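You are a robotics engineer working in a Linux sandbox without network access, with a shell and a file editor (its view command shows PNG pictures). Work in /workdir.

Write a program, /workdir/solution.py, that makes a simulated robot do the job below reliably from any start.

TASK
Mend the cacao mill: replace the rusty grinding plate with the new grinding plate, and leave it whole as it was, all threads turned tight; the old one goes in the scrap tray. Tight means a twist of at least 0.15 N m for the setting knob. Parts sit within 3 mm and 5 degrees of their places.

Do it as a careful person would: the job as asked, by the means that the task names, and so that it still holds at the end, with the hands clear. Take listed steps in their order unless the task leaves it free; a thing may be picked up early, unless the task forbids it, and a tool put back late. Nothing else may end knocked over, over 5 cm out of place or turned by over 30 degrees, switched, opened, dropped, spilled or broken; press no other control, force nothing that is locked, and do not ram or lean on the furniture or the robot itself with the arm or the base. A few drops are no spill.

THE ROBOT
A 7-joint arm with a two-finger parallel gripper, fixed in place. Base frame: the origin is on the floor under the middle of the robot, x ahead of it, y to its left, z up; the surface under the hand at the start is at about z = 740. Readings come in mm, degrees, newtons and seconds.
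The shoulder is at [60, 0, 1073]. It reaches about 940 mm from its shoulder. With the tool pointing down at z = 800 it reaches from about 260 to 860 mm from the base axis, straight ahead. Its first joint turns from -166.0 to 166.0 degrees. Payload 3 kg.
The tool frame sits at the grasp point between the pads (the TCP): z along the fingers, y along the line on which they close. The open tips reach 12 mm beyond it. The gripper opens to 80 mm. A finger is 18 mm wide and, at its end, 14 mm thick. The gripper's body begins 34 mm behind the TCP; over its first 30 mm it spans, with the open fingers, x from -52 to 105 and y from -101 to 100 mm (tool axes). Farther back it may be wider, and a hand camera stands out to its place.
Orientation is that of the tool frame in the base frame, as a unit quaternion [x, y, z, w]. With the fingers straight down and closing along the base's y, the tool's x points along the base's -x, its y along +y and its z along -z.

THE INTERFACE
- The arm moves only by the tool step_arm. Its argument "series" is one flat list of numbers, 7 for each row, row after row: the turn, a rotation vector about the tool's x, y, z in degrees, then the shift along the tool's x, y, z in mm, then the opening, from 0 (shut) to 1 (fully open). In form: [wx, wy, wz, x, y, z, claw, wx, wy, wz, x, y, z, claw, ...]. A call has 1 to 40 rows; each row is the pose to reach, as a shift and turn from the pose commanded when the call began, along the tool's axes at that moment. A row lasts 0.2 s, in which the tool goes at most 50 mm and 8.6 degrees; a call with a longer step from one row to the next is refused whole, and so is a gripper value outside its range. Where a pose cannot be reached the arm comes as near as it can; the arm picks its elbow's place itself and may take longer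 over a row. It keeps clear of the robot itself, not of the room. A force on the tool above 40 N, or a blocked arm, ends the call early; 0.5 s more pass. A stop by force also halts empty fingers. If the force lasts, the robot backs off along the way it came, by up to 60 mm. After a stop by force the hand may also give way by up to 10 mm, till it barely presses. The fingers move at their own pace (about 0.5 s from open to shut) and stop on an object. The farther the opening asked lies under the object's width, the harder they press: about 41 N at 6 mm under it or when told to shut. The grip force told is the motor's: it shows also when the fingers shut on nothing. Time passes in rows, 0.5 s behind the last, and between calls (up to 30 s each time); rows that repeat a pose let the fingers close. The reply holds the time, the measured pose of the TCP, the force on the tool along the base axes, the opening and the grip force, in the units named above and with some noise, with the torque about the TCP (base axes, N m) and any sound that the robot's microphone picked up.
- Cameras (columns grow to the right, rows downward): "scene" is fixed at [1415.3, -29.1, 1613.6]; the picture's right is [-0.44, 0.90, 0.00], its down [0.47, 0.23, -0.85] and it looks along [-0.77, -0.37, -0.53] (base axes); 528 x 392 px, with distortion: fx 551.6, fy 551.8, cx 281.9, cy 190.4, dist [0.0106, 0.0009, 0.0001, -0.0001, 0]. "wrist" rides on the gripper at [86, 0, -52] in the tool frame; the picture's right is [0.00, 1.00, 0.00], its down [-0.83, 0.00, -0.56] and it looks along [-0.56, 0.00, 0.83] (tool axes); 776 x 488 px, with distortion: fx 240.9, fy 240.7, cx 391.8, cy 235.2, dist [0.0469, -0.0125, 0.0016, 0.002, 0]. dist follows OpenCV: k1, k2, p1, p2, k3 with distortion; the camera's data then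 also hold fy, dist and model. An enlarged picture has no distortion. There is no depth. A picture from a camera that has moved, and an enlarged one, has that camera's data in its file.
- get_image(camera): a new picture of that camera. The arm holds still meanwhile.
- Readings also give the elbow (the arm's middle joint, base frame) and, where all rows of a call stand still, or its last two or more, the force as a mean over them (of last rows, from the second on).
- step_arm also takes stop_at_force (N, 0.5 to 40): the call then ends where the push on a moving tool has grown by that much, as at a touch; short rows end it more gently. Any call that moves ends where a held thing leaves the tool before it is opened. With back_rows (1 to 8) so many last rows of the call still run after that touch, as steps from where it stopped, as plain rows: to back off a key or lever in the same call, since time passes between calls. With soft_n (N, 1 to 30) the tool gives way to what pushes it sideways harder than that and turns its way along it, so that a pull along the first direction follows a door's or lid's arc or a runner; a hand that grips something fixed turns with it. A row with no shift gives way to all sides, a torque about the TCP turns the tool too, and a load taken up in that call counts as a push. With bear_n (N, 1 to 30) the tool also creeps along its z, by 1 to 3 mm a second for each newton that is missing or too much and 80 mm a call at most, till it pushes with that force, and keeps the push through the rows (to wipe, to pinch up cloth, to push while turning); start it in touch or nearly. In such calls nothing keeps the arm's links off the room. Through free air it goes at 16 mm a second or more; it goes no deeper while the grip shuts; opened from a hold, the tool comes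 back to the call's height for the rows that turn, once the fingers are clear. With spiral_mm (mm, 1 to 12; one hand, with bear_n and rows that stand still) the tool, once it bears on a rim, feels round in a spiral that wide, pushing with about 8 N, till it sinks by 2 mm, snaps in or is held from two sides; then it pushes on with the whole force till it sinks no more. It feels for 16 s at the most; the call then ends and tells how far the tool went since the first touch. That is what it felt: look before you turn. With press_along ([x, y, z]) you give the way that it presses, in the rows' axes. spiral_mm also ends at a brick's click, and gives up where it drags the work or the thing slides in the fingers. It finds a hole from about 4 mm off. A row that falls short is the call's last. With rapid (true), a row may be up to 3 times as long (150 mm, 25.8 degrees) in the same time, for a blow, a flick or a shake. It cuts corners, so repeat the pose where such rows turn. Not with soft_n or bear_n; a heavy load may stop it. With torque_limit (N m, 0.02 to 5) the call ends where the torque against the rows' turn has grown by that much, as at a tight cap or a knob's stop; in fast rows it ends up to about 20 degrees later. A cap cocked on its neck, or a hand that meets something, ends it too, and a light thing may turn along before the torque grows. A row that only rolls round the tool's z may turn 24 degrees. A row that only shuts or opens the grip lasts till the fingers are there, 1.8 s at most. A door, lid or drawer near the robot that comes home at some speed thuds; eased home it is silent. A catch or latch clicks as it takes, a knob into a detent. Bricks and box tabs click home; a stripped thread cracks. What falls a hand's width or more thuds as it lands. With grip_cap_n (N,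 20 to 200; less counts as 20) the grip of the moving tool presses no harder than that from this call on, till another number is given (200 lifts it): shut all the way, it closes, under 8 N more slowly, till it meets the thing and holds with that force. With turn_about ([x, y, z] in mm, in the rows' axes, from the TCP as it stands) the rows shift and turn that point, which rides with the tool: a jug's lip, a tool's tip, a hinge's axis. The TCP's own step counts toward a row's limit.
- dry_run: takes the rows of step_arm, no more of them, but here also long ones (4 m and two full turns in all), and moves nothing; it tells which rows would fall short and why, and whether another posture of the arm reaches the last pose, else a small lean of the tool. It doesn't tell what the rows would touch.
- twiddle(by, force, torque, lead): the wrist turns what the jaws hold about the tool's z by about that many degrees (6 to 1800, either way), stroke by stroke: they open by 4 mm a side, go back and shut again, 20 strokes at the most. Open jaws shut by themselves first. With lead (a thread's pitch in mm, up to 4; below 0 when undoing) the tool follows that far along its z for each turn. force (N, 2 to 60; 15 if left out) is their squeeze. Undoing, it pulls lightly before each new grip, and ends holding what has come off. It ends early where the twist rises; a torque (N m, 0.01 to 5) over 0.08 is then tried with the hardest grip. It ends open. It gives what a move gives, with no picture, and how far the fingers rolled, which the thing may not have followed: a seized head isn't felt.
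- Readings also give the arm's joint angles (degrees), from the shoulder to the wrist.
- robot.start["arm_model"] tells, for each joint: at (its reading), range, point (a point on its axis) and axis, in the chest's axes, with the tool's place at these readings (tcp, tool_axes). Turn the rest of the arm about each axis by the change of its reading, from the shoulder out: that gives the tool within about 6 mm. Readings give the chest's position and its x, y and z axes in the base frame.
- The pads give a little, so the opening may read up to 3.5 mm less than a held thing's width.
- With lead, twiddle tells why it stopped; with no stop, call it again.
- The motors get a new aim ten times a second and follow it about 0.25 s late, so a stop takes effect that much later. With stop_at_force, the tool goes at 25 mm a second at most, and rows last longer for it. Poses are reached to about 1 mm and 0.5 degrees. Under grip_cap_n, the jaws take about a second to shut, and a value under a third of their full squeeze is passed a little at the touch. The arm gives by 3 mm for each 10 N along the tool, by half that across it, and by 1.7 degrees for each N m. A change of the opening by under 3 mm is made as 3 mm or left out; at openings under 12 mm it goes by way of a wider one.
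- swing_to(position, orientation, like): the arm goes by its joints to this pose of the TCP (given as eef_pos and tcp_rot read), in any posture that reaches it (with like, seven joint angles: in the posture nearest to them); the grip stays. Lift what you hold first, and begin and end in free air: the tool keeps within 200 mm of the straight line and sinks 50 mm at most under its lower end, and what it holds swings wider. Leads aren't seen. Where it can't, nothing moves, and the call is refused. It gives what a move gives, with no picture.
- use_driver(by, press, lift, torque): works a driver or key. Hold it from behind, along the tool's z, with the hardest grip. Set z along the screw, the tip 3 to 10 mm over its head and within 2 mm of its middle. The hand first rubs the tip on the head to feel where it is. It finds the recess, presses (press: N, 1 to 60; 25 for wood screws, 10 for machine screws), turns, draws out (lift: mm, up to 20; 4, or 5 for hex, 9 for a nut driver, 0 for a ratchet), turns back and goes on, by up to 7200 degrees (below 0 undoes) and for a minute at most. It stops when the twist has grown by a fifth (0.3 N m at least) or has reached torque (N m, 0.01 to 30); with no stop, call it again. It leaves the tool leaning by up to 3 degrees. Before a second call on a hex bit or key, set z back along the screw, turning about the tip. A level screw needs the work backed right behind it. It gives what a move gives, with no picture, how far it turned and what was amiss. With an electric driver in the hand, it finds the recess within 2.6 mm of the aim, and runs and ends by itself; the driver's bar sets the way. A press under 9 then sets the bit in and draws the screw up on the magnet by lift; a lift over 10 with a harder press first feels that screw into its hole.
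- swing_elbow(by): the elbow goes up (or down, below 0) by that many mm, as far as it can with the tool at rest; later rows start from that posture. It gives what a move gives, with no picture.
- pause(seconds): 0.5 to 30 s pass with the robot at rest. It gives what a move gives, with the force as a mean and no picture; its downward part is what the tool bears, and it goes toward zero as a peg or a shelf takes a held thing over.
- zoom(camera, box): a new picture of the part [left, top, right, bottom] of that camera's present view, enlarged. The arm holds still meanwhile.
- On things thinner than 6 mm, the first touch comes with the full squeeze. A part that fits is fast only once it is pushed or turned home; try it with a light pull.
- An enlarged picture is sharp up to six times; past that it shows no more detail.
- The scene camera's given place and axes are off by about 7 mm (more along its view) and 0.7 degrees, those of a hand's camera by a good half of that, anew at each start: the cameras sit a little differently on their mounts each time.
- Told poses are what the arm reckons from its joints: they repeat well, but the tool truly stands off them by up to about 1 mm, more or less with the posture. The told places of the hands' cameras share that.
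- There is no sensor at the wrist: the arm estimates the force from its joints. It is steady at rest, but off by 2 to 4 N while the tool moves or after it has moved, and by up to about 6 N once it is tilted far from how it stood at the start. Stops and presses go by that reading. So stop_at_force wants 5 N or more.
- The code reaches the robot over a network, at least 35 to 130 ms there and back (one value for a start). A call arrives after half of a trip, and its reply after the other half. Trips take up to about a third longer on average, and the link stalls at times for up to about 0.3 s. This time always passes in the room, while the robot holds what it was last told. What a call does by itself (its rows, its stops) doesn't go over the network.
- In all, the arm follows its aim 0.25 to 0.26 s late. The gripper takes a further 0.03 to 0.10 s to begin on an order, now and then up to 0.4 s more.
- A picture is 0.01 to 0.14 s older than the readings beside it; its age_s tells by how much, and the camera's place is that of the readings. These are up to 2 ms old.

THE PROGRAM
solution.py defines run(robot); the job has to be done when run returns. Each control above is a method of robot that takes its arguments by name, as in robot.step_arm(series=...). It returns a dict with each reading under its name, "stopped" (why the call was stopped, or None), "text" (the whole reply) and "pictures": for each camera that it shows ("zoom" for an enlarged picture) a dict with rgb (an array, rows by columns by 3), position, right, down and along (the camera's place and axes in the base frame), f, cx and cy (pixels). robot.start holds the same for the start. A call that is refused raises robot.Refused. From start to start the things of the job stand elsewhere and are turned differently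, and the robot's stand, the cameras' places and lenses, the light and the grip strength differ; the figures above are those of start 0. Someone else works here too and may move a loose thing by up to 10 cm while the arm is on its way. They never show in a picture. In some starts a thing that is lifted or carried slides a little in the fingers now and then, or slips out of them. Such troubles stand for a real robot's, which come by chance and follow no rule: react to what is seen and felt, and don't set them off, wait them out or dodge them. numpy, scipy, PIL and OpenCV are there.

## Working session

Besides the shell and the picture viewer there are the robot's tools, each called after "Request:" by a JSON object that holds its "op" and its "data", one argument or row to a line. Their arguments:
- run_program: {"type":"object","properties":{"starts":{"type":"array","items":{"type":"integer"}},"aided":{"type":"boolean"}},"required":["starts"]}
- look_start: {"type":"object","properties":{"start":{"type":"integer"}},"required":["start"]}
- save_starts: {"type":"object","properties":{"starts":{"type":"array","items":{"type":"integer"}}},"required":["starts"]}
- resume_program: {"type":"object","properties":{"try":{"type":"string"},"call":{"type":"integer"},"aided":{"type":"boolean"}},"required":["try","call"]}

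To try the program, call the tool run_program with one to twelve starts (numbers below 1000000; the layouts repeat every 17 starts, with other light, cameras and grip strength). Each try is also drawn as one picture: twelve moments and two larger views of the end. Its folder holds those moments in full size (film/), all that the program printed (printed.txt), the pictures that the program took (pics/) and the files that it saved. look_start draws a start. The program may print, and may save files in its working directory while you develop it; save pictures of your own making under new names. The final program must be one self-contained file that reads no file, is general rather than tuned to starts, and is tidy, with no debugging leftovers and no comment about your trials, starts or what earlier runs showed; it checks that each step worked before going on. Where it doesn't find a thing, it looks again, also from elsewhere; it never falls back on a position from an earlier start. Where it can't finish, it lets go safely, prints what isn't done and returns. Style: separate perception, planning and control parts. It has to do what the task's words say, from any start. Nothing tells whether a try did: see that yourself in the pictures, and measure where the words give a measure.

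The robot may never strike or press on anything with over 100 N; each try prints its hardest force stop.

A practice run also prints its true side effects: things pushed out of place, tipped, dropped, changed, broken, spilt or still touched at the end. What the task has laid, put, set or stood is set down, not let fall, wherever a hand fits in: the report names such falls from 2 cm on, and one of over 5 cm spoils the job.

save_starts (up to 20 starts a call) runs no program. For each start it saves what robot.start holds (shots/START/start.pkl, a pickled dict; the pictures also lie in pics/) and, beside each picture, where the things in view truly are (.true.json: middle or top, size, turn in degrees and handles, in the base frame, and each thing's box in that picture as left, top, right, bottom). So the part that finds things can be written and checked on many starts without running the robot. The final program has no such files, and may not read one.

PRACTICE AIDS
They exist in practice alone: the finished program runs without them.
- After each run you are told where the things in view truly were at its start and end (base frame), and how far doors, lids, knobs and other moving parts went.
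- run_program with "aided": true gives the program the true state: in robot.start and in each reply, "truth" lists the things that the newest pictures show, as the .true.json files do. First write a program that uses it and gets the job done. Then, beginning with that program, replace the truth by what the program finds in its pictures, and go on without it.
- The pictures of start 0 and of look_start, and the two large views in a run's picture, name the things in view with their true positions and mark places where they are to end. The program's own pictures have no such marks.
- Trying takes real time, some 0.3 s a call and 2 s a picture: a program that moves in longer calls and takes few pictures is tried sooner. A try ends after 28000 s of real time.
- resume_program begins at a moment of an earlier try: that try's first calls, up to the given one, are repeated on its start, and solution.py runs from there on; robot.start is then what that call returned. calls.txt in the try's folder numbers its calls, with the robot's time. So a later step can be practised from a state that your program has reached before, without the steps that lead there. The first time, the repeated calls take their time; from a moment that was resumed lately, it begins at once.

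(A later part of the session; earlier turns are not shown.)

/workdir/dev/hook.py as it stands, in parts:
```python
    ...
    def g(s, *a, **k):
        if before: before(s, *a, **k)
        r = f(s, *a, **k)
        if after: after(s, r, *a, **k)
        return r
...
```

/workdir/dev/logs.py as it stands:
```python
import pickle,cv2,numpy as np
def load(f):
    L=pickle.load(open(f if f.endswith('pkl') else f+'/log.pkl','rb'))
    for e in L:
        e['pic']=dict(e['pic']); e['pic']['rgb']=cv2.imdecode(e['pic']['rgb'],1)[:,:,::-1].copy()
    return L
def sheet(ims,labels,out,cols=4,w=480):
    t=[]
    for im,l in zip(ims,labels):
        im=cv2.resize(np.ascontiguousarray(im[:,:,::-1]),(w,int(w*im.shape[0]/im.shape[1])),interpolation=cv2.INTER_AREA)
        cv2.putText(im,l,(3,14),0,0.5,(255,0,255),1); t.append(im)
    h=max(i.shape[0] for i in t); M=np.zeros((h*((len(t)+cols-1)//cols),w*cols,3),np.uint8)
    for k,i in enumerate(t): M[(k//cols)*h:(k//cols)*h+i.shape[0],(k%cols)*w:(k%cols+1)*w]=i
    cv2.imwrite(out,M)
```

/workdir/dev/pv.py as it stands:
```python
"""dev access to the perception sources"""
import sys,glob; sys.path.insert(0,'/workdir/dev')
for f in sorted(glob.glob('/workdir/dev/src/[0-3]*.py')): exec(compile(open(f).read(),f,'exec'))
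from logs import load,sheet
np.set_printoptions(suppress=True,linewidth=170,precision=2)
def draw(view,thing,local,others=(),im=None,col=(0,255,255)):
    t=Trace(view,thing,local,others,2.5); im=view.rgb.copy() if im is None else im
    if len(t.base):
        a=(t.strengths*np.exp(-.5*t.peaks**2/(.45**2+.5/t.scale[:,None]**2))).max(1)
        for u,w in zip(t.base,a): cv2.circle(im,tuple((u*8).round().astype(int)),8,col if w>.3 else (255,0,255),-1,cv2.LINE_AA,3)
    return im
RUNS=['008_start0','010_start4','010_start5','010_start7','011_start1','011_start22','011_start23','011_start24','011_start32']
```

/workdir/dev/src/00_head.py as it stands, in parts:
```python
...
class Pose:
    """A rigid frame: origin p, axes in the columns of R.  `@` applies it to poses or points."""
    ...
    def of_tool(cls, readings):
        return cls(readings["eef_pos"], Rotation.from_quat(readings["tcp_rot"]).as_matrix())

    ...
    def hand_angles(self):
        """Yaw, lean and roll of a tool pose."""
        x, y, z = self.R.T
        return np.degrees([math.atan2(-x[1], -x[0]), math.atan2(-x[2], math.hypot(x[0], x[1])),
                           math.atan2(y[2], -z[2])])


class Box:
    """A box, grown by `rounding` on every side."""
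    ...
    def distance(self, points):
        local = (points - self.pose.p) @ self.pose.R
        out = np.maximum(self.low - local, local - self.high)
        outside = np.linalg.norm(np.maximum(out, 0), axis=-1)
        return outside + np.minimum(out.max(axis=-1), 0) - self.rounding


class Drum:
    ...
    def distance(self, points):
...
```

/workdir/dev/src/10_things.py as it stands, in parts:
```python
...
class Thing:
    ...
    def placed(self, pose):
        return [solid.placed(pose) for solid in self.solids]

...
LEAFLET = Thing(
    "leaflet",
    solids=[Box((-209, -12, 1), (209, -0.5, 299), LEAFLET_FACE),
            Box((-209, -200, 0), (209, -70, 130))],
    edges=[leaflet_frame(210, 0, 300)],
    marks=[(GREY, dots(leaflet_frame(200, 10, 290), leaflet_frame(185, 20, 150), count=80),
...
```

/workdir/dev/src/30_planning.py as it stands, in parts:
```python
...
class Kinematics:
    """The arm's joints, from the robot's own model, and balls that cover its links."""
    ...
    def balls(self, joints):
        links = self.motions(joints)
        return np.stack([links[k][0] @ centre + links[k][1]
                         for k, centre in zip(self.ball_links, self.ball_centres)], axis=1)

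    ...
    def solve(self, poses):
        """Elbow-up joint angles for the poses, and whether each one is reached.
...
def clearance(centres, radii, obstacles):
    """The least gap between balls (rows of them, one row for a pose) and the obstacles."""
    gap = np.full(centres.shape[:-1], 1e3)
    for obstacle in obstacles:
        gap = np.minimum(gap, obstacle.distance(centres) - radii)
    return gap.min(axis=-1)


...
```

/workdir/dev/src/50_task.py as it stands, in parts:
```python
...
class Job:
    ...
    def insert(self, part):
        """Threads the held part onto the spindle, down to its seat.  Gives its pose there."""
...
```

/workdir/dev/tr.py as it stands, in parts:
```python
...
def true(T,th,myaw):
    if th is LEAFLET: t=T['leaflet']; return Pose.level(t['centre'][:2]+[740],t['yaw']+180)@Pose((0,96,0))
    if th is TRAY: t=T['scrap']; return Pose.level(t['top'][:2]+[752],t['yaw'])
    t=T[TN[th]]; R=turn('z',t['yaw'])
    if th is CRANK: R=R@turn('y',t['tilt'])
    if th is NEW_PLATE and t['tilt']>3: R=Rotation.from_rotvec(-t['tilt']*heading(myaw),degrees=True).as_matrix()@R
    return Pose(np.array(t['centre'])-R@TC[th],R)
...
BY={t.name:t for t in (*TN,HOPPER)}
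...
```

```bash
cd /workdir/dev; grep -l leant ../runs/*/trace.txt; cat > /tmp/gap.py <<'E'
import sys; sys.path.insert(0,'/workdir/dev')
from tr import *
BY[LEAFLET.name]=LEAFLET
for d in sorted(sum((glob.glob('/workdir/runs/%s*'%a) for a in sys.argv[1:]),[])):
    st,rec=pickle.load(open(d+'/rec.pkl','rb')); L=pickle.load(open(d+'/log.pkl','rb')); K=Kinematics(st)
    T={}
    for e in L: T.update(e['truth'])
    leaf=true(T,LEAFLET,0); bel=Pose(*L[-1]['where']['leaflet'])
    R=[r for n,k,r in rec if 'joint angles' in r and not r.get('pictures')]
    q=np.array([r['joint angles'] for r in R]); g=clearance(K.balls(q),K.ball_radii,LEAFLET.placed(bel)); k=g.argmin()
    P=Pose.of_tool(R[k]); qp,_=K.solve([P]); gp=clearance(K.balls(qp),K.ball_radii,LEAFLET.placed(bel))[0]
    b=np.min([o.distance(K.balls(q[k:k+1]))-K.ball_radii for o in LEAFLET.placed(bel)],axis=0)[0].argmin()
    gt=clearance(K.balls(q),K.ball_radii,[Box((-2e3,-2e3,0),(2e3,2e3,752))]).min()
    print(d[-12:],int(d.split('start')[1])%17,'t %.0f gap %.0f (ball %d) predicted %.0f'%(R[k]['t'],g[k],b,gp),q[k].round(),qp[0].round(),P.hand_angles.round(),'table %.0f'%gt, 'leaf err',(bel.p-leaf.p).round())
E
python /tmp/gap.py 054 061
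```

```text
../runs/061_start426/trace.txt
054_start410 2 t 430 gap 134 (ball 17) predicted 134 [ 39.  58.   5.  69. -42.  80. -45.] [ 47.  58.  -8.  70. -31.  76. -49.] [105. -42.  -0.] table 72 leaf err [ 2. -0.  3.]
054_start411 3 t 431 gap 56 (ball 17) predicted 56 [-2. 49. -7. 83. 30. 85. 26.] [-10.  49.   5.  83.  22.  82.  30.] [-46. -42.  -0.] table 73 leaf err [ 1. -2.  3.]
054_start412 4 t 445 gap 146 (ball 17) predicted 146 [-2. 56. -2. 78. 27. 82. 27.] [-7. 56.  5. 78. 21. 81. 30.] [-42. -42.  -0.] table 72 leaf err [ 5.  4. -0.]
054_start413 5 t 445 gap 112 (ball 15) predicted 113 [ 45.  68. -10.  57.  12.  58.  38.] [39. 67.  0. 57.  1. 57. 42.] [-3. -1. -0.] table 72 leaf err [1. 1. 4.]
054_start414 6 t 407 gap 34 (ball 0) predicted 61 [ 59.  72.   7.  52. -56.  63. -69.] [ 69.  72. -12.  54. -37.  57. -73.] [160. -42.   0.] table 73 leaf err [1. 1. 1.]
054_start415 7 t 453 gap 178 (ball 15) predicted 178 [  18.   76.   31.   50.  -38.   52. -167.] [  34.   71.   -0.   52.   -0.   47. -180.] [-147.  -10.    0.] table 73 leaf err [4. 3. 2.]
054_start416 8 t 435 gap 96 (ball 15) predicted 96 [ 64.  66.   9.  60. -33.  91. -28.] [ 73.  66.  -5.  60. -21.  88. -33.] [109. -42.  -0.] table 71 leaf err [1. 0. 1.]
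054_start417 9 t 425 gap 76 (ball 15) predicted 76 [ -9.  49. -10.  85.  38.  81.  32.] [-22.  48.   6.  86.  27.  77.  37.] [-67. -42.  -1.] table 72 leaf err [ 2. -1.  2.]
054_start418 10 t 413 gap 216 (ball 15) predicted 216 [10. 54. -7. 84. 63. 53. 57.] [-8. 55. 16. 86. 42. 43. 65.] [-96. -41.  -0.] table 72 leaf err [-2.  2.  1.]
054_start419 11 t 467 gap 79 (ball 17) predicted 79 [-46.  56. -14.  68.  40.  81.  43.] [-59.  55.   6.  69.  25.  76.  49.] [-114.  -34.   -0.] table 74 leaf err [ 2. -1.  3.]
054_start420 12 t 422 gap 204 (ball 15) predicted 203 [ 75.  40.  13. 108. -40.  70. -20.] [ 93.  40.  -7. 109. -28.  64. -28.] [135. -41.  -0.] table 74 leaf err [-2.  2.  0.]
054_start421 13 t 438 gap 182 (ball 17) predicted 182 [-36.  57. -17.  77.  12.  90.  -8.] [-48.  55.  -0.  78.  -1.  89.  -1.] [-47. -42.   0.] table 73 leaf err [ 2. -1. -0.]
061_start422 14 t 456 gap 41 (ball 17) predicted 41 [-10.  56.  -3.  77.  30.  82.  29.] [-16.  56.   6.  78.  23.  80.  32.] [-55. -42.  -0.] table 73 leaf err [ 3. -1.  1.]
061_start423 15 t 438 gap 84 (ball 17) predicted 84 [-44.  54. -15.  78.  50.  79.  41.] [-60.  53.   8.  79.  33.  72.  48.] [-119.  -42.   -0.] table 73 leaf err [-2. -2.  1.]
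061_start424 16 t 421 gap 105 (ball 17) predicted 105 [-10.  55.  -8.  74.  43.  80.  42.] [-21.  54.   8.  76.  31.  76.  47.] [-76. -42.  -1.] table 73 leaf err [-0.  1.  4.]
061_start425 0 t 444 gap 126 (ball 15) predicted 126 [-47.  56. -21.  84.  69.  67.  47.] [-73.  54.  14.  86.  41.  52.  56.] [-150.  -42.    0.] table 73 leaf err [-1. -4.  1.]
061_start426 1 t 424 gap 18 (ball 0) predicted 28 [   8.   74.   22.   64.  -64.    7. -142.] [  24.   69.    4.   71.    1.   -2. -187.] [-150.  -42.    0.] table 58 leaf err [ 1. -3.  1.]
061_start427 2 t 27 gap 172 (ball 15) predicted 173 [ 53.  49.  -2.  71. -36.  80. -56.] [ 56.  49.  -7.  71. -32.  78. -57.] [120. -40.   0.] table 73 leaf err [ 1. -0.  3.]
061_start428 3 t 433 gap 64 (ball 17) predicted 63 [-3. 47. -5. 97. 56. 59. 42.] [-18.  47.  13.  99.  42.  51.  48.] [-89. -42.   0.] table 74 leaf err [ 2. -2.  4.]
061_start429 4 t 437 gap 133 (ball 17) predicted 134 [-2. 56. -2. 77. 27. 83. 26.] [-7. 56.  5. 77. 21. 82. 29.] [-42. -42.   0.] table 72 leaf err [-11.  -9.   0.]
061_start430 5 t 552 gap 113 (ball 15) predicted 114 [ 45.  68. -10.  57.  12.  57.  38.] [39. 67.  0. 57.  1. 57. 42.] [-3. -1. -0.] table 73 leaf err [2. 4. 3.]
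061_start431 6 t 408 gap 35 (ball 0) predicted 59 [ 60.  71.   6.  52. -54.  64. -68.] [ 69.  71. -12.  53. -36.  59. -73.] [158. -42.   0.] table 72 leaf err [-3.  2.  2.]
061_start432 7 t 446 gap 177 (ball 15) predicted 178 [  18.   75.   31.   51.  -38.   51. -167.] [  33.   71.   -0.   53.   -0.   47. -180.] [-146.  -10.    0.] table 74 leaf err [ 1. -1.  1.]
061_start433 8 t 402 gap 93 (ball 17) predicted 93 [ 64.  66.   8.  59. -32.  92. -28.] [ 72.  66.  -5.  60. -20.  89. -33.] [108. -42.  -0.] table 72 leaf err [6. 2. 1.]
```

View /workdir/runs/061_start426/film.png

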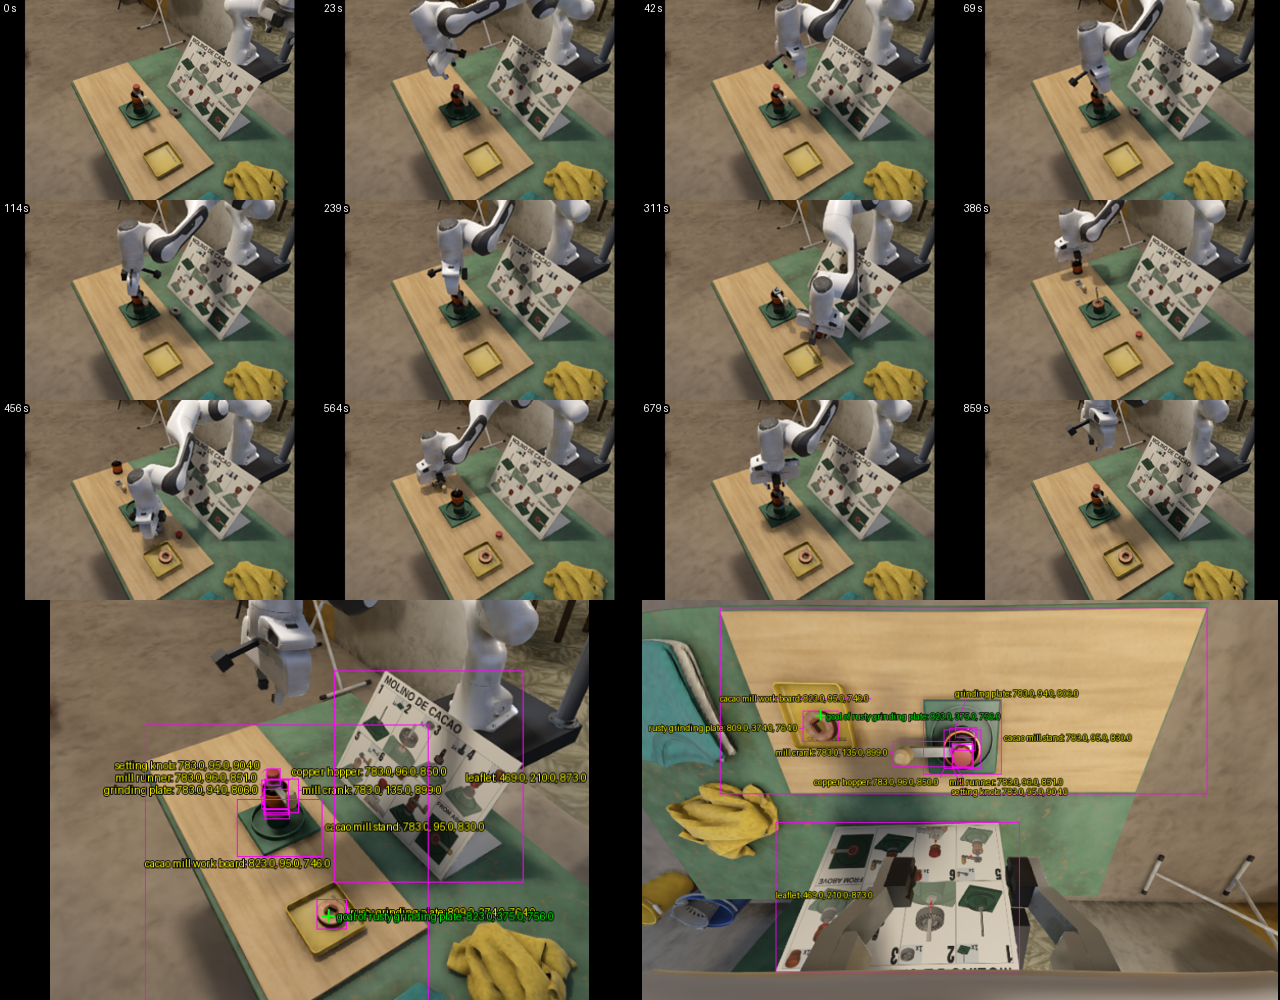

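```bash
cd /workdir; ls; ls dev dev/src; wc -l dev/src/*.py; cat dev/build.sh; cat dev/src/00_head.py dev/src/10_things.py
```

```text
dev
pics
runs
shots
solution.py
start0
dev:
LT.pkl
base.py
brief.py
build.sh
build_aided.sh
bundle.py
cal.pkl
cal2.pkl
ed.py
hook.py
hop.py
inject.py
last.sh
logs.py
margin.py
mkleaf.py
mock.py
mockall.sh
mont.py
moves.py
ov.py
pv.py
replay.py
shp.py
src
src_052
src_054
src_before_tumble
src_tumble0
stub.py
t213.py
tfall.py
tleaf.py
tprof.py
tr.py
zs.py

dev/src:
00_head.py
10_things.py
20_perception.py
30_planning.py
40_control.py
50_task.py
   241 dev/src/00_head.py
   298 dev/src/10_things.py
   559 dev/src/20_perception.py
   403 dev/src/30_planning.py
   109 dev/src/40_control.py
   556 dev/src/50_task.py
  2166 total
cd /workdir; cat dev/src/*.py > solution.py; [ "$1" = dev ] && cat dev/hook.py >> solution.py; python -c "import solution" ; rm -f trace.txt; wc -l solution.py
"""Mend the cacao mill: swap the rusty grinding plate for the new one.

The mill is a stack on a fixed spindle: plate, runner (which carries the hopper), crank and
setting knob.  The upper parts are taken off and parked on the work board, the plates are
exchanged with the hand leaning so that the spindle passes between the gripper and its camera,
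and the stack is rebuilt.  Each part is looked at before it is gripped, in the fingers, and after
it is let go.  After a setback the step is taken up again from what is then seen.

The file holds, in this order: geometry, the shapes of the things, perception, planning, control
and the job.  Lengths are in mm, angles in degrees, forces in N and twists in N m.
"""
import contextlib
import functools
import itertools
import math
from dataclasses import dataclass, replace

import cv2
import numpy as np
from scipy.spatial import ConvexHull
from scipy.spatial.transform import Rotation


class Trouble(Exception):
    """A step could not be done."""


class NoWay(Trouble):
    """No motion that is in reach and clear was found."""


class Slipped(Trouble):
    """The held part has left the fingers."""

    def __init__(self, part, pose):
        super().__init__(f"the {part.name} slipped out of the fingers")
        self.part, self.pose = part, pose


# =================================================================================================
# Geometry
# =================================================================================================

UP = np.array([0.0, 0.0, 1.0])


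def turn(axes, degrees):
    return Rotation.from_euler(axes, degrees, degrees=True).as_matrix()


def wrap(angle, period=360.0):
    """The angle nearest to zero that differs from this one by whole periods."""
    return (angle + period / 2) % period - period / 2


def heading(yaw):
    return np.array([math.cos(math.radians(yaw)), math.sin(math.radians(yaw)), 0.0])


def azimuth(vector):
    return math.degrees(math.atan2(vector[1], vector[0]))


def tipped(toward, degrees):
    """The turn that tips an upright thing toward a heading."""
    return Rotation.from_rotvec(degrees * heading(toward + 90), degrees=True).as_matrix()


def unit(vectors):
    return vectors / np.maximum(np.linalg.norm(vectors, axis=-1, keepdims=True), 1e-9)


def apart(a, b):
    """Level distance between two points."""
    return float(np.hypot(a[0] - b[0], a[1] - b[1]))


def grid(centre, radius, step):
    """Points on a level disc."""
    ticks = np.arange(-radius, radius + 1, step)
    points = np.array([(x, y, 0) for x in ticks for y in ticks], float)
    return centre + points[np.hypot(points[:, 0], points[:, 1]) <= radius]


class Pose:
    """A rigid frame: origin p, axes in the columns of R.  `@` applies it to poses or points."""

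    def __init__(self, p=(0, 0, 0), R=None):
        self.p = np.array(p, float)
        self.R = np.eye(3) if R is None else np.array(R, float)

    @classmethod
    def level(cls, p, yaw):
        return cls(p, turn("z", yaw))

    @classmethod
    def hand(cls, p, yaw, lean=0.0, roll=0.0):
        """A tool pose, fingers down.  The camera faces `yaw`; a negative lean raises it."""
        return cls(p, turn("ZYX", [yaw, -lean, roll]) @ turn("y", 180))

    @classmethod
    def of_tool(cls, readings):
        return cls(readings["eef_pos"], Rotation.from_quat(readings["tcp_rot"]).as_matrix())

    def __matmul__(self, other):
        if isinstance(other, Pose):
            return Pose(self.p + self.R @ other.p, self.R @ other.R)
        return np.asarray(other, float) @ self.R.T + self.p

    def inverse(self):
        return Pose(-self.R.T @ self.p, self.R.T)

    def shifted(self, by):
        return Pose(self.p + by, self.R)

    def raised(self, by):
        return Pose(self.p + by * UP, self.R)

    def nudged(self, change):
        """Shifted by (x, y, z) and turned by a rotation vector, both in its own axes."""
        return self @ Pose(change[:3], Rotation.from_rotvec(change[3:], degrees=True).as_matrix())

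    def spun(self, by):
        """Turned about its own z."""
        return self.nudged((0, 0, 0, 0, 0, by))

    def toward(self, other, share):
        """The pose that lies a share of the way to another."""
        twist = Rotation.from_matrix(self.R.T @ other.R).as_rotvec()
        return Pose(self.p + share * (other.p - self.p),
                    self.R @ Rotation.from_rotvec(share * twist).as_matrix())

    def distance_to(self, other):
        return float(np.linalg.norm(other.p - self.p))

    def angle_to(self, other):
        return math.degrees(Rotation.from_matrix(self.R.T @ other.R).magnitude())

    def is_near(self, other, distance, angle):
        """Whether another pose is within a level distance and an angle of this one."""
        return apart(self.p, other.p) < distance and self.angle_to(other) < angle

    @property
    def yaw(self):
        return azimuth(self.R[:, 0])

    @property
    def tilt(self):
        return math.degrees(math.acos(np.clip(self.R[2, 2], -1, 1)))

    @property
    def hand_angles(self):
        """Yaw, lean and roll of a tool pose."""
        x, y, z = self.R.T
        return np.degrees([math.atan2(-x[1], -x[0]), math.atan2(-x[2], math.hypot(x[0], x[1])),
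                           math.atan2(y[2], -z[2])])


class Box:
    """A box, grown by `rounding` on every side."""

    def __init__(self, low, high, pose=Pose(), rounding=0.0):
        self.low, self.high = np.array(low, float), np.array(high, float)
        self.pose, self.rounding = pose, rounding

    def placed(self, pose):
        return Box(self.low, self.high, pose @ self.pose, self.rounding)

    def corners(self):
        return self.pose @ list(itertools.product(*zip(self.low, self.high)))

    def distance(self, points):
        local = (points - self.pose.p) @ self.pose.R
        out = np.maximum(self.low - local, local - self.high)
        outside = np.linalg.norm(np.maximum(out, 0), axis=-1)
        return outside + np.minimum(out.max(axis=-1), 0) - self.rounding


class Drum:
    """A cylinder about its frame's z, hollow where it has a bore."""

    def __init__(self, radius, bottom, top, bore=0.0, pose=Pose()):
        self.radius, self.bottom, self.top, self.bore, self.pose = radius, bottom, top, bore, pose

    def placed(self, pose):
        return Drum(self.radius, self.bottom, self.top, self.bore, pose @ self.pose)

    def corners(self):
        return self.pose @ dots(ring(self.radius, self.bottom), ring(self.radius, self.top))

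    def distance(self, points):
        local = (points - self.pose.p) @ self.pose.R
        r, z = np.hypot(local[..., 0], local[..., 1]), local[..., 2]
        side = np.maximum(r - self.radius, self.bore - r) if self.bore else r - self.radius
        end = np.maximum(z - self.top, self.bottom - z)
        outside = np.hypot(np.maximum(side, 0), np.maximum(end, 0))
        return outside + np.minimum(np.maximum(side, end), 0)


# An edge is an array with a row of (point, tangent, radius) for every `step` mm.  With a radius
# it stands for a round bar, whose outline depends on where it is seen from.

def line(a, b, radius=0.0, step=1.5):
    a, b = np.array(a, float), np.array(b, float)
    count = max(2, round(np.linalg.norm(b - a) / step))
    shares = (np.arange(count)[:, None] + 0.5) / count
    return np.hstack([a + shares * (b - a), np.tile([*unit(b - a), radius], (count, 1))])


def loop(corners, radius=0.0, step=1.5):
    return np.vstack([line(corners[k - 1], corners[k], radius, step) for k in range(len(corners))])


def square(half, z, radius=0.0, step=1.5):
    corners = [(half, half, z), (-half, half, z), (-half, -half, z), (half, -half, z)]
    return loop(corners, radius, step)


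def ring(radius, z, step=2.0):
    angles = np.linspace(0, 2 * math.pi, round(2 * math.pi * radius / step), endpoint=False)
    cos, sin, zero = np.cos(angles), np.sin(angles), 0 * angles
    return np.column_stack([radius * cos, radius * sin, zero + z, -sin, cos, zero, zero])


def sides(radius, bottom, top, x=0.0, step=1.5):
    """The flanks of an upright cylinder."""
    return line((x, 0, bottom), (x, 0, top), radius, step)


def uprights(half, bottom, top, radius):
    """The four upright edges of a square post."""
    return np.vstack([line((x, y, bottom), (x, y, top), radius)
                      for x in (-half, half) for y in (-half, half)])


def dots(*edges, count=24):
    """A few points, spread evenly along the edges."""
    points = np.vstack(edges)[:, :3]
    return points[np.linspace(0, len(points), count, endpoint=False).astype(int)]


# =================================================================================================
# The things of the job.  Each has its origin under its axis, and z up as it sits on the mill.
# =================================================================================================

CAMERA_AT = np.array([86.0, 0.0, -52.0])    # in the tool frame
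FULL_OPENING = 80.0
TABLE_Z, BOARD_THICKNESS, TRAY_FLOOR, STAND_DECK = 740.0, 12.0, 4.0, 11.0
SPINDLE_TOP, KNOB_THREAD, THREAD_PITCH = 156.0, 7.5, 1.25
UPRIGHT = 8.0       # the most that a part may tilt and still count as standing
ANY_YAW = tuple(range(0, 360, 15))

# Hues: the logarithms of red and of blue over green.  DARK has that of lightness before them.
WOOD, GREEN, YELLOW, GREY = (0.17, -0.3), (-0.45, -0.25), (0.1, -0.9), (0.0, 0.03)
RED, RUST, COPPER, BRASS = (0.9, 0.05), (0.5, -0.2), (0.65, -0.5), (0.25, -0.7)
DARK = (2.7, 0.2, 0.0)


@dataclass(eq=False)
class Thing:
    """The shape and the looks of a thing, and how it is handled."""

    name: str
    solids: list
    edges: list                 # its outline in pictures
    marks: list                 # (hue, points that have it, points that don't)
    symmetry: float = 90.0      # the turn about z that leaves it the same; 0 for any
    seat: float = 0.0           # height of its origin on the mill, over the board
    grip_height: float = 0.0
    width: float = 0.0          # between the fingers
    grip_yaws: tuple = ()
    leans: tuple = (0,)         # of the hand that takes it; the first is the best
    handles: tuple = ()         # other places at which it can be taken, from any side
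    balls: tuple = ()           # (x, y, z, radius) of balls that cover it
    footprint: tuple = ()       # (x, y, radius) of discs that cover what it stands on
    tumbles: tuple = ((), ())   # the pitches and the rolls at which it may lie after a fall
    blobs: tuple = ()           # (hue, radius) of the patches that it shows however it lies

    def outline(self, eye):
        """Points and tangents of the edges; round bars show theirs where the sight grazes them."""
        rows = np.vstack(self.edges)
        rows = np.vstack([rows, rows[rows[:, 6] > 0] * [1, 1, 1, 1, 1, 1, -1]])
        points, tangents, radii = rows[:, :3], rows[:, 3:6], rows[:, 6:]
        aside = np.cross(tangents, eye - points)
        sine = np.clip(radii / (np.linalg.norm(aside, axis=1, keepdims=True) + 1e-6), -1, 1)
        toward = np.cross(unit(aside), tangents)
        return points + radii * (unit(aside) * np.sqrt(1 - sine ** 2) + toward * sine), tangents

    def placed(self, pose):
        return [solid.placed(pose) for solid in self.solids]

    def bottom(self, pose):
        """The height of its lowest point."""
        return (pose @ self.corners)[:, 2].min()

    def corners(self):
        return np.vstack([solid.corners() for solid in self.solids])

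    @property
    def bounds(self):
        """The lowest and the highest corner of a box round it."""
        return np.array([self.corners.min(axis=0), self.corners.max(axis=0)])

    @property
    def middle(self):
        return self.bounds.mean(axis=0)

    @property
    def opening(self):
        """How wide the fingers come at it."""
        return min(FULL_OPENING, self.width + 24)


def plate(name, hue, height):
    return Thing(
        name,
        solids=[Drum(27.9, 0, height - 0.1)],
        edges=[ring(27.9, 0), ring(27.9, height), sides(27.9, 1, 14), square(9.45, height, step=1)],
        marks=[(hue, dots(ring(18, height), ring(24, height)), dots(ring(42, 6)))],
        seat=46, grip_height=17, width=55.4, grip_yaws=ANY_YAW, leans=(-42,),
        balls=((17, 0, 8, 13), (-17, 0, 8, 13), (0, 17, 8, 13), (0, -17, 8, 13)),
        footprint=((0, 0, 28),), tumbles=(range(0, 76, 15), (0,)), blobs=((hue, 26),))


def leaflet_frame(half, low, high):
    """The edges of a rectangle on the leaflet's leaning face."""
    corners = [(-half, 0, low), (half, 0, low), (half, 0, high), (-half, 0, high)]
    return loop(LEAFLET_FACE @ corners, step=6)


LEAFLET_FACE = Pose(R=turn("x", 28))
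LEAFLET = Thing(
    "leaflet",
    solids=[Box((-209, -12, 1), (209, -0.5, 299), LEAFLET_FACE),
            Box((-209, -200, 0), (209, -70, 130))],
    edges=[leaflet_frame(210, 0, 300)],
    marks=[(GREY, dots(leaflet_frame(200, 10, 290), leaflet_frame(185, 20, 150), count=80),
            dots(leaflet_frame(228, -18, 318), count=40))],
    symmetry=360)

TRAY = Thing(
    "scrap tray",
    solids=[Box((57.2, -58, 0), (59.8, 58, 19.8), Pose(R=turn("z", side)))
            for side in range(0, 360, 90)],
    edges=[square(60, 20, step=3), square(57, 20, step=3), square(59, 0, step=3)],
    marks=[(YELLOW, dots(square(52, 8), square(30, 4), count=48), dots(square(76, 8), count=32))])

STAND = Thing(
    "mill's stand",
    solids=[Box((-70.4, -70.4, 4.2), (70.4, 70.4, 7.1), rounding=4.2),
            Drum(63.5, 0, 24.9, bore=60.3), Drum(24, 0, 46), Drum(3.8, 0, 155.3)],
    edges=[square(70.4, 4.2, 4.2, step=4), square(70.4, 7.1, 4.2, step=4),
           ring(63.5, 24.9, step=4), ring(60.3, 24.9, step=4),
           sides(4, 66, 140, step=3), ring(3, SPINDLE_TOP, step=1)],
    marks=[(GREEN, dots(square(66, 10), ring(50, 11), count=48), dots(square(90, 3), count=32))])

KNOB = Thing(
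    "setting knob",
    solids=[Drum(13.9, 11.4, 22), Drum(12.9, 11.4, 23.9), Drum(12.7, 0, 2.85), Drum(8, 0, 11.4)],
    edges=[ring(14.2, 11.4, step=1.2), ring(13, 24, step=1.2), sides(14.6, 12.4, 21, step=1),
           ring(13, 0, step=1.2), ring(12.7, 2.85, step=1.2)],
    marks=[(RED, dots(ring(5, 20), ring(9, 18)), dots(ring(28, 16)))],
    symmetry=0, seat=141, grip_height=21, width=28.3, grip_yaws=ANY_YAW,
    balls=((0, 0, 12, 17),), footprint=((0, 0, 15),),
    tumbles=(range(0, 181, 15), (0,)), blobs=((RED, 13), (BRASS, 13)))

CRANK = Thing(
    "crank",
    solids=[Box((-14.55, -14.55, 0.4), (14.55, 14.55, 14.8), rounding=0.4),
            Box((15, -7.9, 0), (87, 7.9, 5.1)), Drum(11.4, 8, 45, pose=Pose((82.1, 0, 0)))],
    edges=[square(14.55, 0.4, 0.4), square(14.55, 14.8, 0.4), square(8.66, 15.2),
           uprights(14.55, 1, 15, 0.4), sides(11.5, 16, 38, x=82.1),
           *(line((16, y, z), (84, y, z), step=2.5) for y in (-7.9, 7.9) for z in (0, 5.1))],
    marks=[(GREY, dots(square(12, 14), *(line((18, y, 5), (64, y, 5)) for y in (-3, 3)), count=32),
            dots(line((-20, -27, 5), (64, -20, 5)), line((-20, 27, 5), (64, 20, 5))))],
    symmetry=360, seat=125, grip_height=14, width=29.4, grip_yaws=(0, 180),
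    handles=((82.1, 0, 30),),
    balls=((0, 0, 12, 20), (30, 0, 5, 10), (55, 0, 5, 10), (81, 0, 10, 15), (81, 0, 35, 15)),
    footprint=((0, 0, 21), (42, 0, 14), (81, 0, 14)),
    tumbles=((-25, -8, 8, 25), range(-135, 136, 15)), blobs=((GREY, 14),))

# The runner is carried by its square end, with the hopper riding loose on its collar.
RUNNER = Thing(
    "runner",
    solids=[Drum(27.9, 0, 15.2), Drum(21, 16, 42), Drum(26, 36, 48, bore=20),
            Drum(29.2, 47, 55.8, bore=26.75), Drum(12, 0, 61.3),
            Box((-7, -7, 60), (7, 7, 73.8), rounding=1)],
    edges=[ring(27.9, 0), ring(27.9, 15.2), sides(27.9, 0, 15.2), ring(12.05, 61.3),
           square(7, 73.8, 1, step=1), ring(5, 74.8, step=1.2), uprights(7, 64, 74, 1)],
    marks=[(DARK, dots(ring(23, 56), ring(16, 56)), dots(ring(42, 56)))],
    seat=62, grip_height=76, width=15.7, grip_yaws=(0, 90, 180, 270), leans=(0, 10, -10, 18, -18),
    balls=tuple((x, y, z, 16) for x, y in ((16, 0), (-16, 0), (0, 16), (0, -16)) for z in (14, 42)),
    footprint=((0, 0, 30),), tumbles=(range(0, 41, 10), (0,)), blobs=((COPPER, 22),))

HOPPER = Thing(
    "hopper",
    solids=RUNNER.solids, edges=[ring(29.5, 55.85), ring(26.75, 55.85)], marks=RUNNER.marks,
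    symmetry=0, grip_height=54, width=59, grip_yaws=ANY_YAW)
COCKED = [Pose(3 * heading(yaw) + 3 * UP, tipped(yaw, 9.5)) for yaw in range(0, 360, 45)]

TOPPLED = Thing(
    "toppled hopper",
    solids=[Drum(22.6, 16, 44), Drum(25.5, 34, 44), Drum(29.2, 43, 55.8), Drum(22, 0, 12),
            Drum(10, 0, 66)],
    edges=[*HOPPER.edges, ring(23, 16), sides(23, 17, 26, step=1), sides(29.5, 44, 56, step=1),
           *(sides(23 + 0.38 * (z - 26), z - 1, z + 1) for z in range(27, 44, 2))],
    marks=[], symmetry=0, tumbles=(range(50, 131, 10), (0,)))

OLD_PLATE = plate("rusty plate", RUST, 15.4)
NEW_PLATE = plate("new plate", GREY, 14.85)
PLATES = (OLD_PLATE, NEW_PLATE)


class Bench:
    """Where the things are believed to be."""

    HOVER = 45.0

    def __init__(self):
        self.where = {}
        self.level = TABLE_Z + BOARD_THICKNESS      # the top of the work board
        self.board = None           # rows of (outward direction, offset) for the board's edges
        self.crank_turn = 0.0       # how the crank is to stand against the stand
        self.fallen = set()         # the parts that may be lying anyhow

    def note(self, thing, pose):
        """Takes a new sighting in; the stand carries its parts along."""
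        if thing is STAND and STAND in self.where:
            motion = pose @ self.where[STAND].inverse()
            self.where.update({part: motion @ self.where[part] for part in self.mill})
        self.where[thing] = pose
        if self.on_spindle(pose):
            self.fallen.discard(thing)

    def take(self, part):
        """Notes that a part has gone into the fingers."""
        del self.where[part]
        self.fallen.discard(part)

    @property
    def mill(self):
        """The stand and the parts that are on it."""
        return [thing for thing, pose in self.where.items() if self.on_spindle(pose)]

    @property
    def table(self):
        return Box((-2e3, -2e3, 0), (2e3, 2e3, self.level))

    def obstacles(self, ignore=()):
        return [solid for thing, pose in self.where.items() if thing not in ignore
                for solid in thing.placed(pose)]

    def margins(self, points):
        """How far inside each of the board's edges the points lie."""
        return -(points[..., :2] @ self.board[:, :2].T + self.board[:, 2])

    def on_spindle(self, pose):
        return apart(pose.p, self.where[STAND].p) < 10

    def covers(self, thing, point, half):
        """Whether a point lies over a square about a thing's axis."""
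        return thing in self.where and np.abs(self.where[thing].inverse() @ point)[:2].max() < half

    def floor(self, point):
        """The height of the top that lies under a point."""
        if self.covers(TRAY, point, 45):
            return self.level + TRAY_FLOOR
        if self.covers(STAND, point, 72):
            return self.level + STAND_DECK
        return self.level - BOARD_THICKNESS if self.margins(point).min() < 0 else self.level

    def seats(self, part):
        """The poses in which a part sits right on the mill."""
        stand = self.where[STAND]
        yaw = stand.yaw + self.crank_turn
        if part is CRANK and RUNNER in self.where:
            yaw += wrap(self.where[RUNNER].yaw - yaw, 90)
        yaws = [yaw] if part in (CRANK, RUNNER) else stand.yaw + np.arange(0, 360, 90)
        return [Pose.level(stand.p + part.seat * UP, yaw) for yaw in yaws]

    def is_seated(self, part):
        pose = self.where.get(part)
        if pose is None or pose.tilt >= UPRIGHT or not self.on_spindle(pose):
            return False
        return any(abs(pose.p[2] - seat.p[2]) < 2.5
                   and (not part.symmetry or abs(wrap(pose.yaw - seat.yaw)) < 4)
                   for seat in self.seats(part))

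    def lies_in_tray(self, part):
        pose = self.where.get(part)
        return pose is not None and pose.tilt < UPRIGHT and self.covers(TRAY, pose.p, 45)

    def is_toppled(self, part):
        """Whether it is the runner, lying on its side.  Its pose is then that of its hopper."""
        return part is RUNNER and self.where[part].tilt > 45

    def headroom(self, part, pose):
        """How far a part at this pose has to rise before it may move sideways."""
        if self.on_spindle(pose):
            return max(self.HOVER, self.level + SPINDLE_TOP + 12 - pose.p[2])
        return max(self.HOVER, part.bounds[1, 2] - part.grip_height + 25)

    def rests(self, thing, guess):
        """The poses in which a thing that shows about at `guess` can be standing."""
        def level(z):
            return Pose.level((*guess.p[:2], z), guess.yaw)

        if thing is STAND:
            return [guess]
        if self.on_spindle(guess):
            return [level(self.level + thing.seat + rise) for rise in (0, 7, 14, 21)]
        if thing is not TRAY and self.floor(guess.p) > self.level:
            return [level(self.floor(guess.p))]

        # On the board, beside it, or leaning on its edge.
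        margins, radius = self.margins(guess.p), thing.bounds[1, 1]
        inside, outward = margins.min(), self.board[margins.argmin()]
        table, poses = self.level - BOARD_THICKNESS, []
        if inside > -10:
            poses.append(level(self.level))
        if inside < 10 - radius:
            poses.append(level(table))
        if -radius - 10 < inside < 10 and radius > 20:
            sine = BOARD_THICKNESS / (radius + np.clip(-inside, 0, radius))
            tilt = tipped(azimuth(outward), math.degrees(math.asin(sine)))
            poses.append(Pose(level(table + radius * sine).p, tilt @ guess.R))
        return poses

    def tumbles(self, thing, point):
        """The poses in which a fallen thing can lie or lean, with its middle over a point."""
        floor, poses = self.floor(point), []
        for angles in itertools.product(range(0, 360, 10), *thing.tumbles):
            R = turn("ZYX", angles)
            pose = Pose(point - R @ thing.middle, R)
            poses.append(pose.raised(floor - thing.bottom(pose)))
        return poses
```

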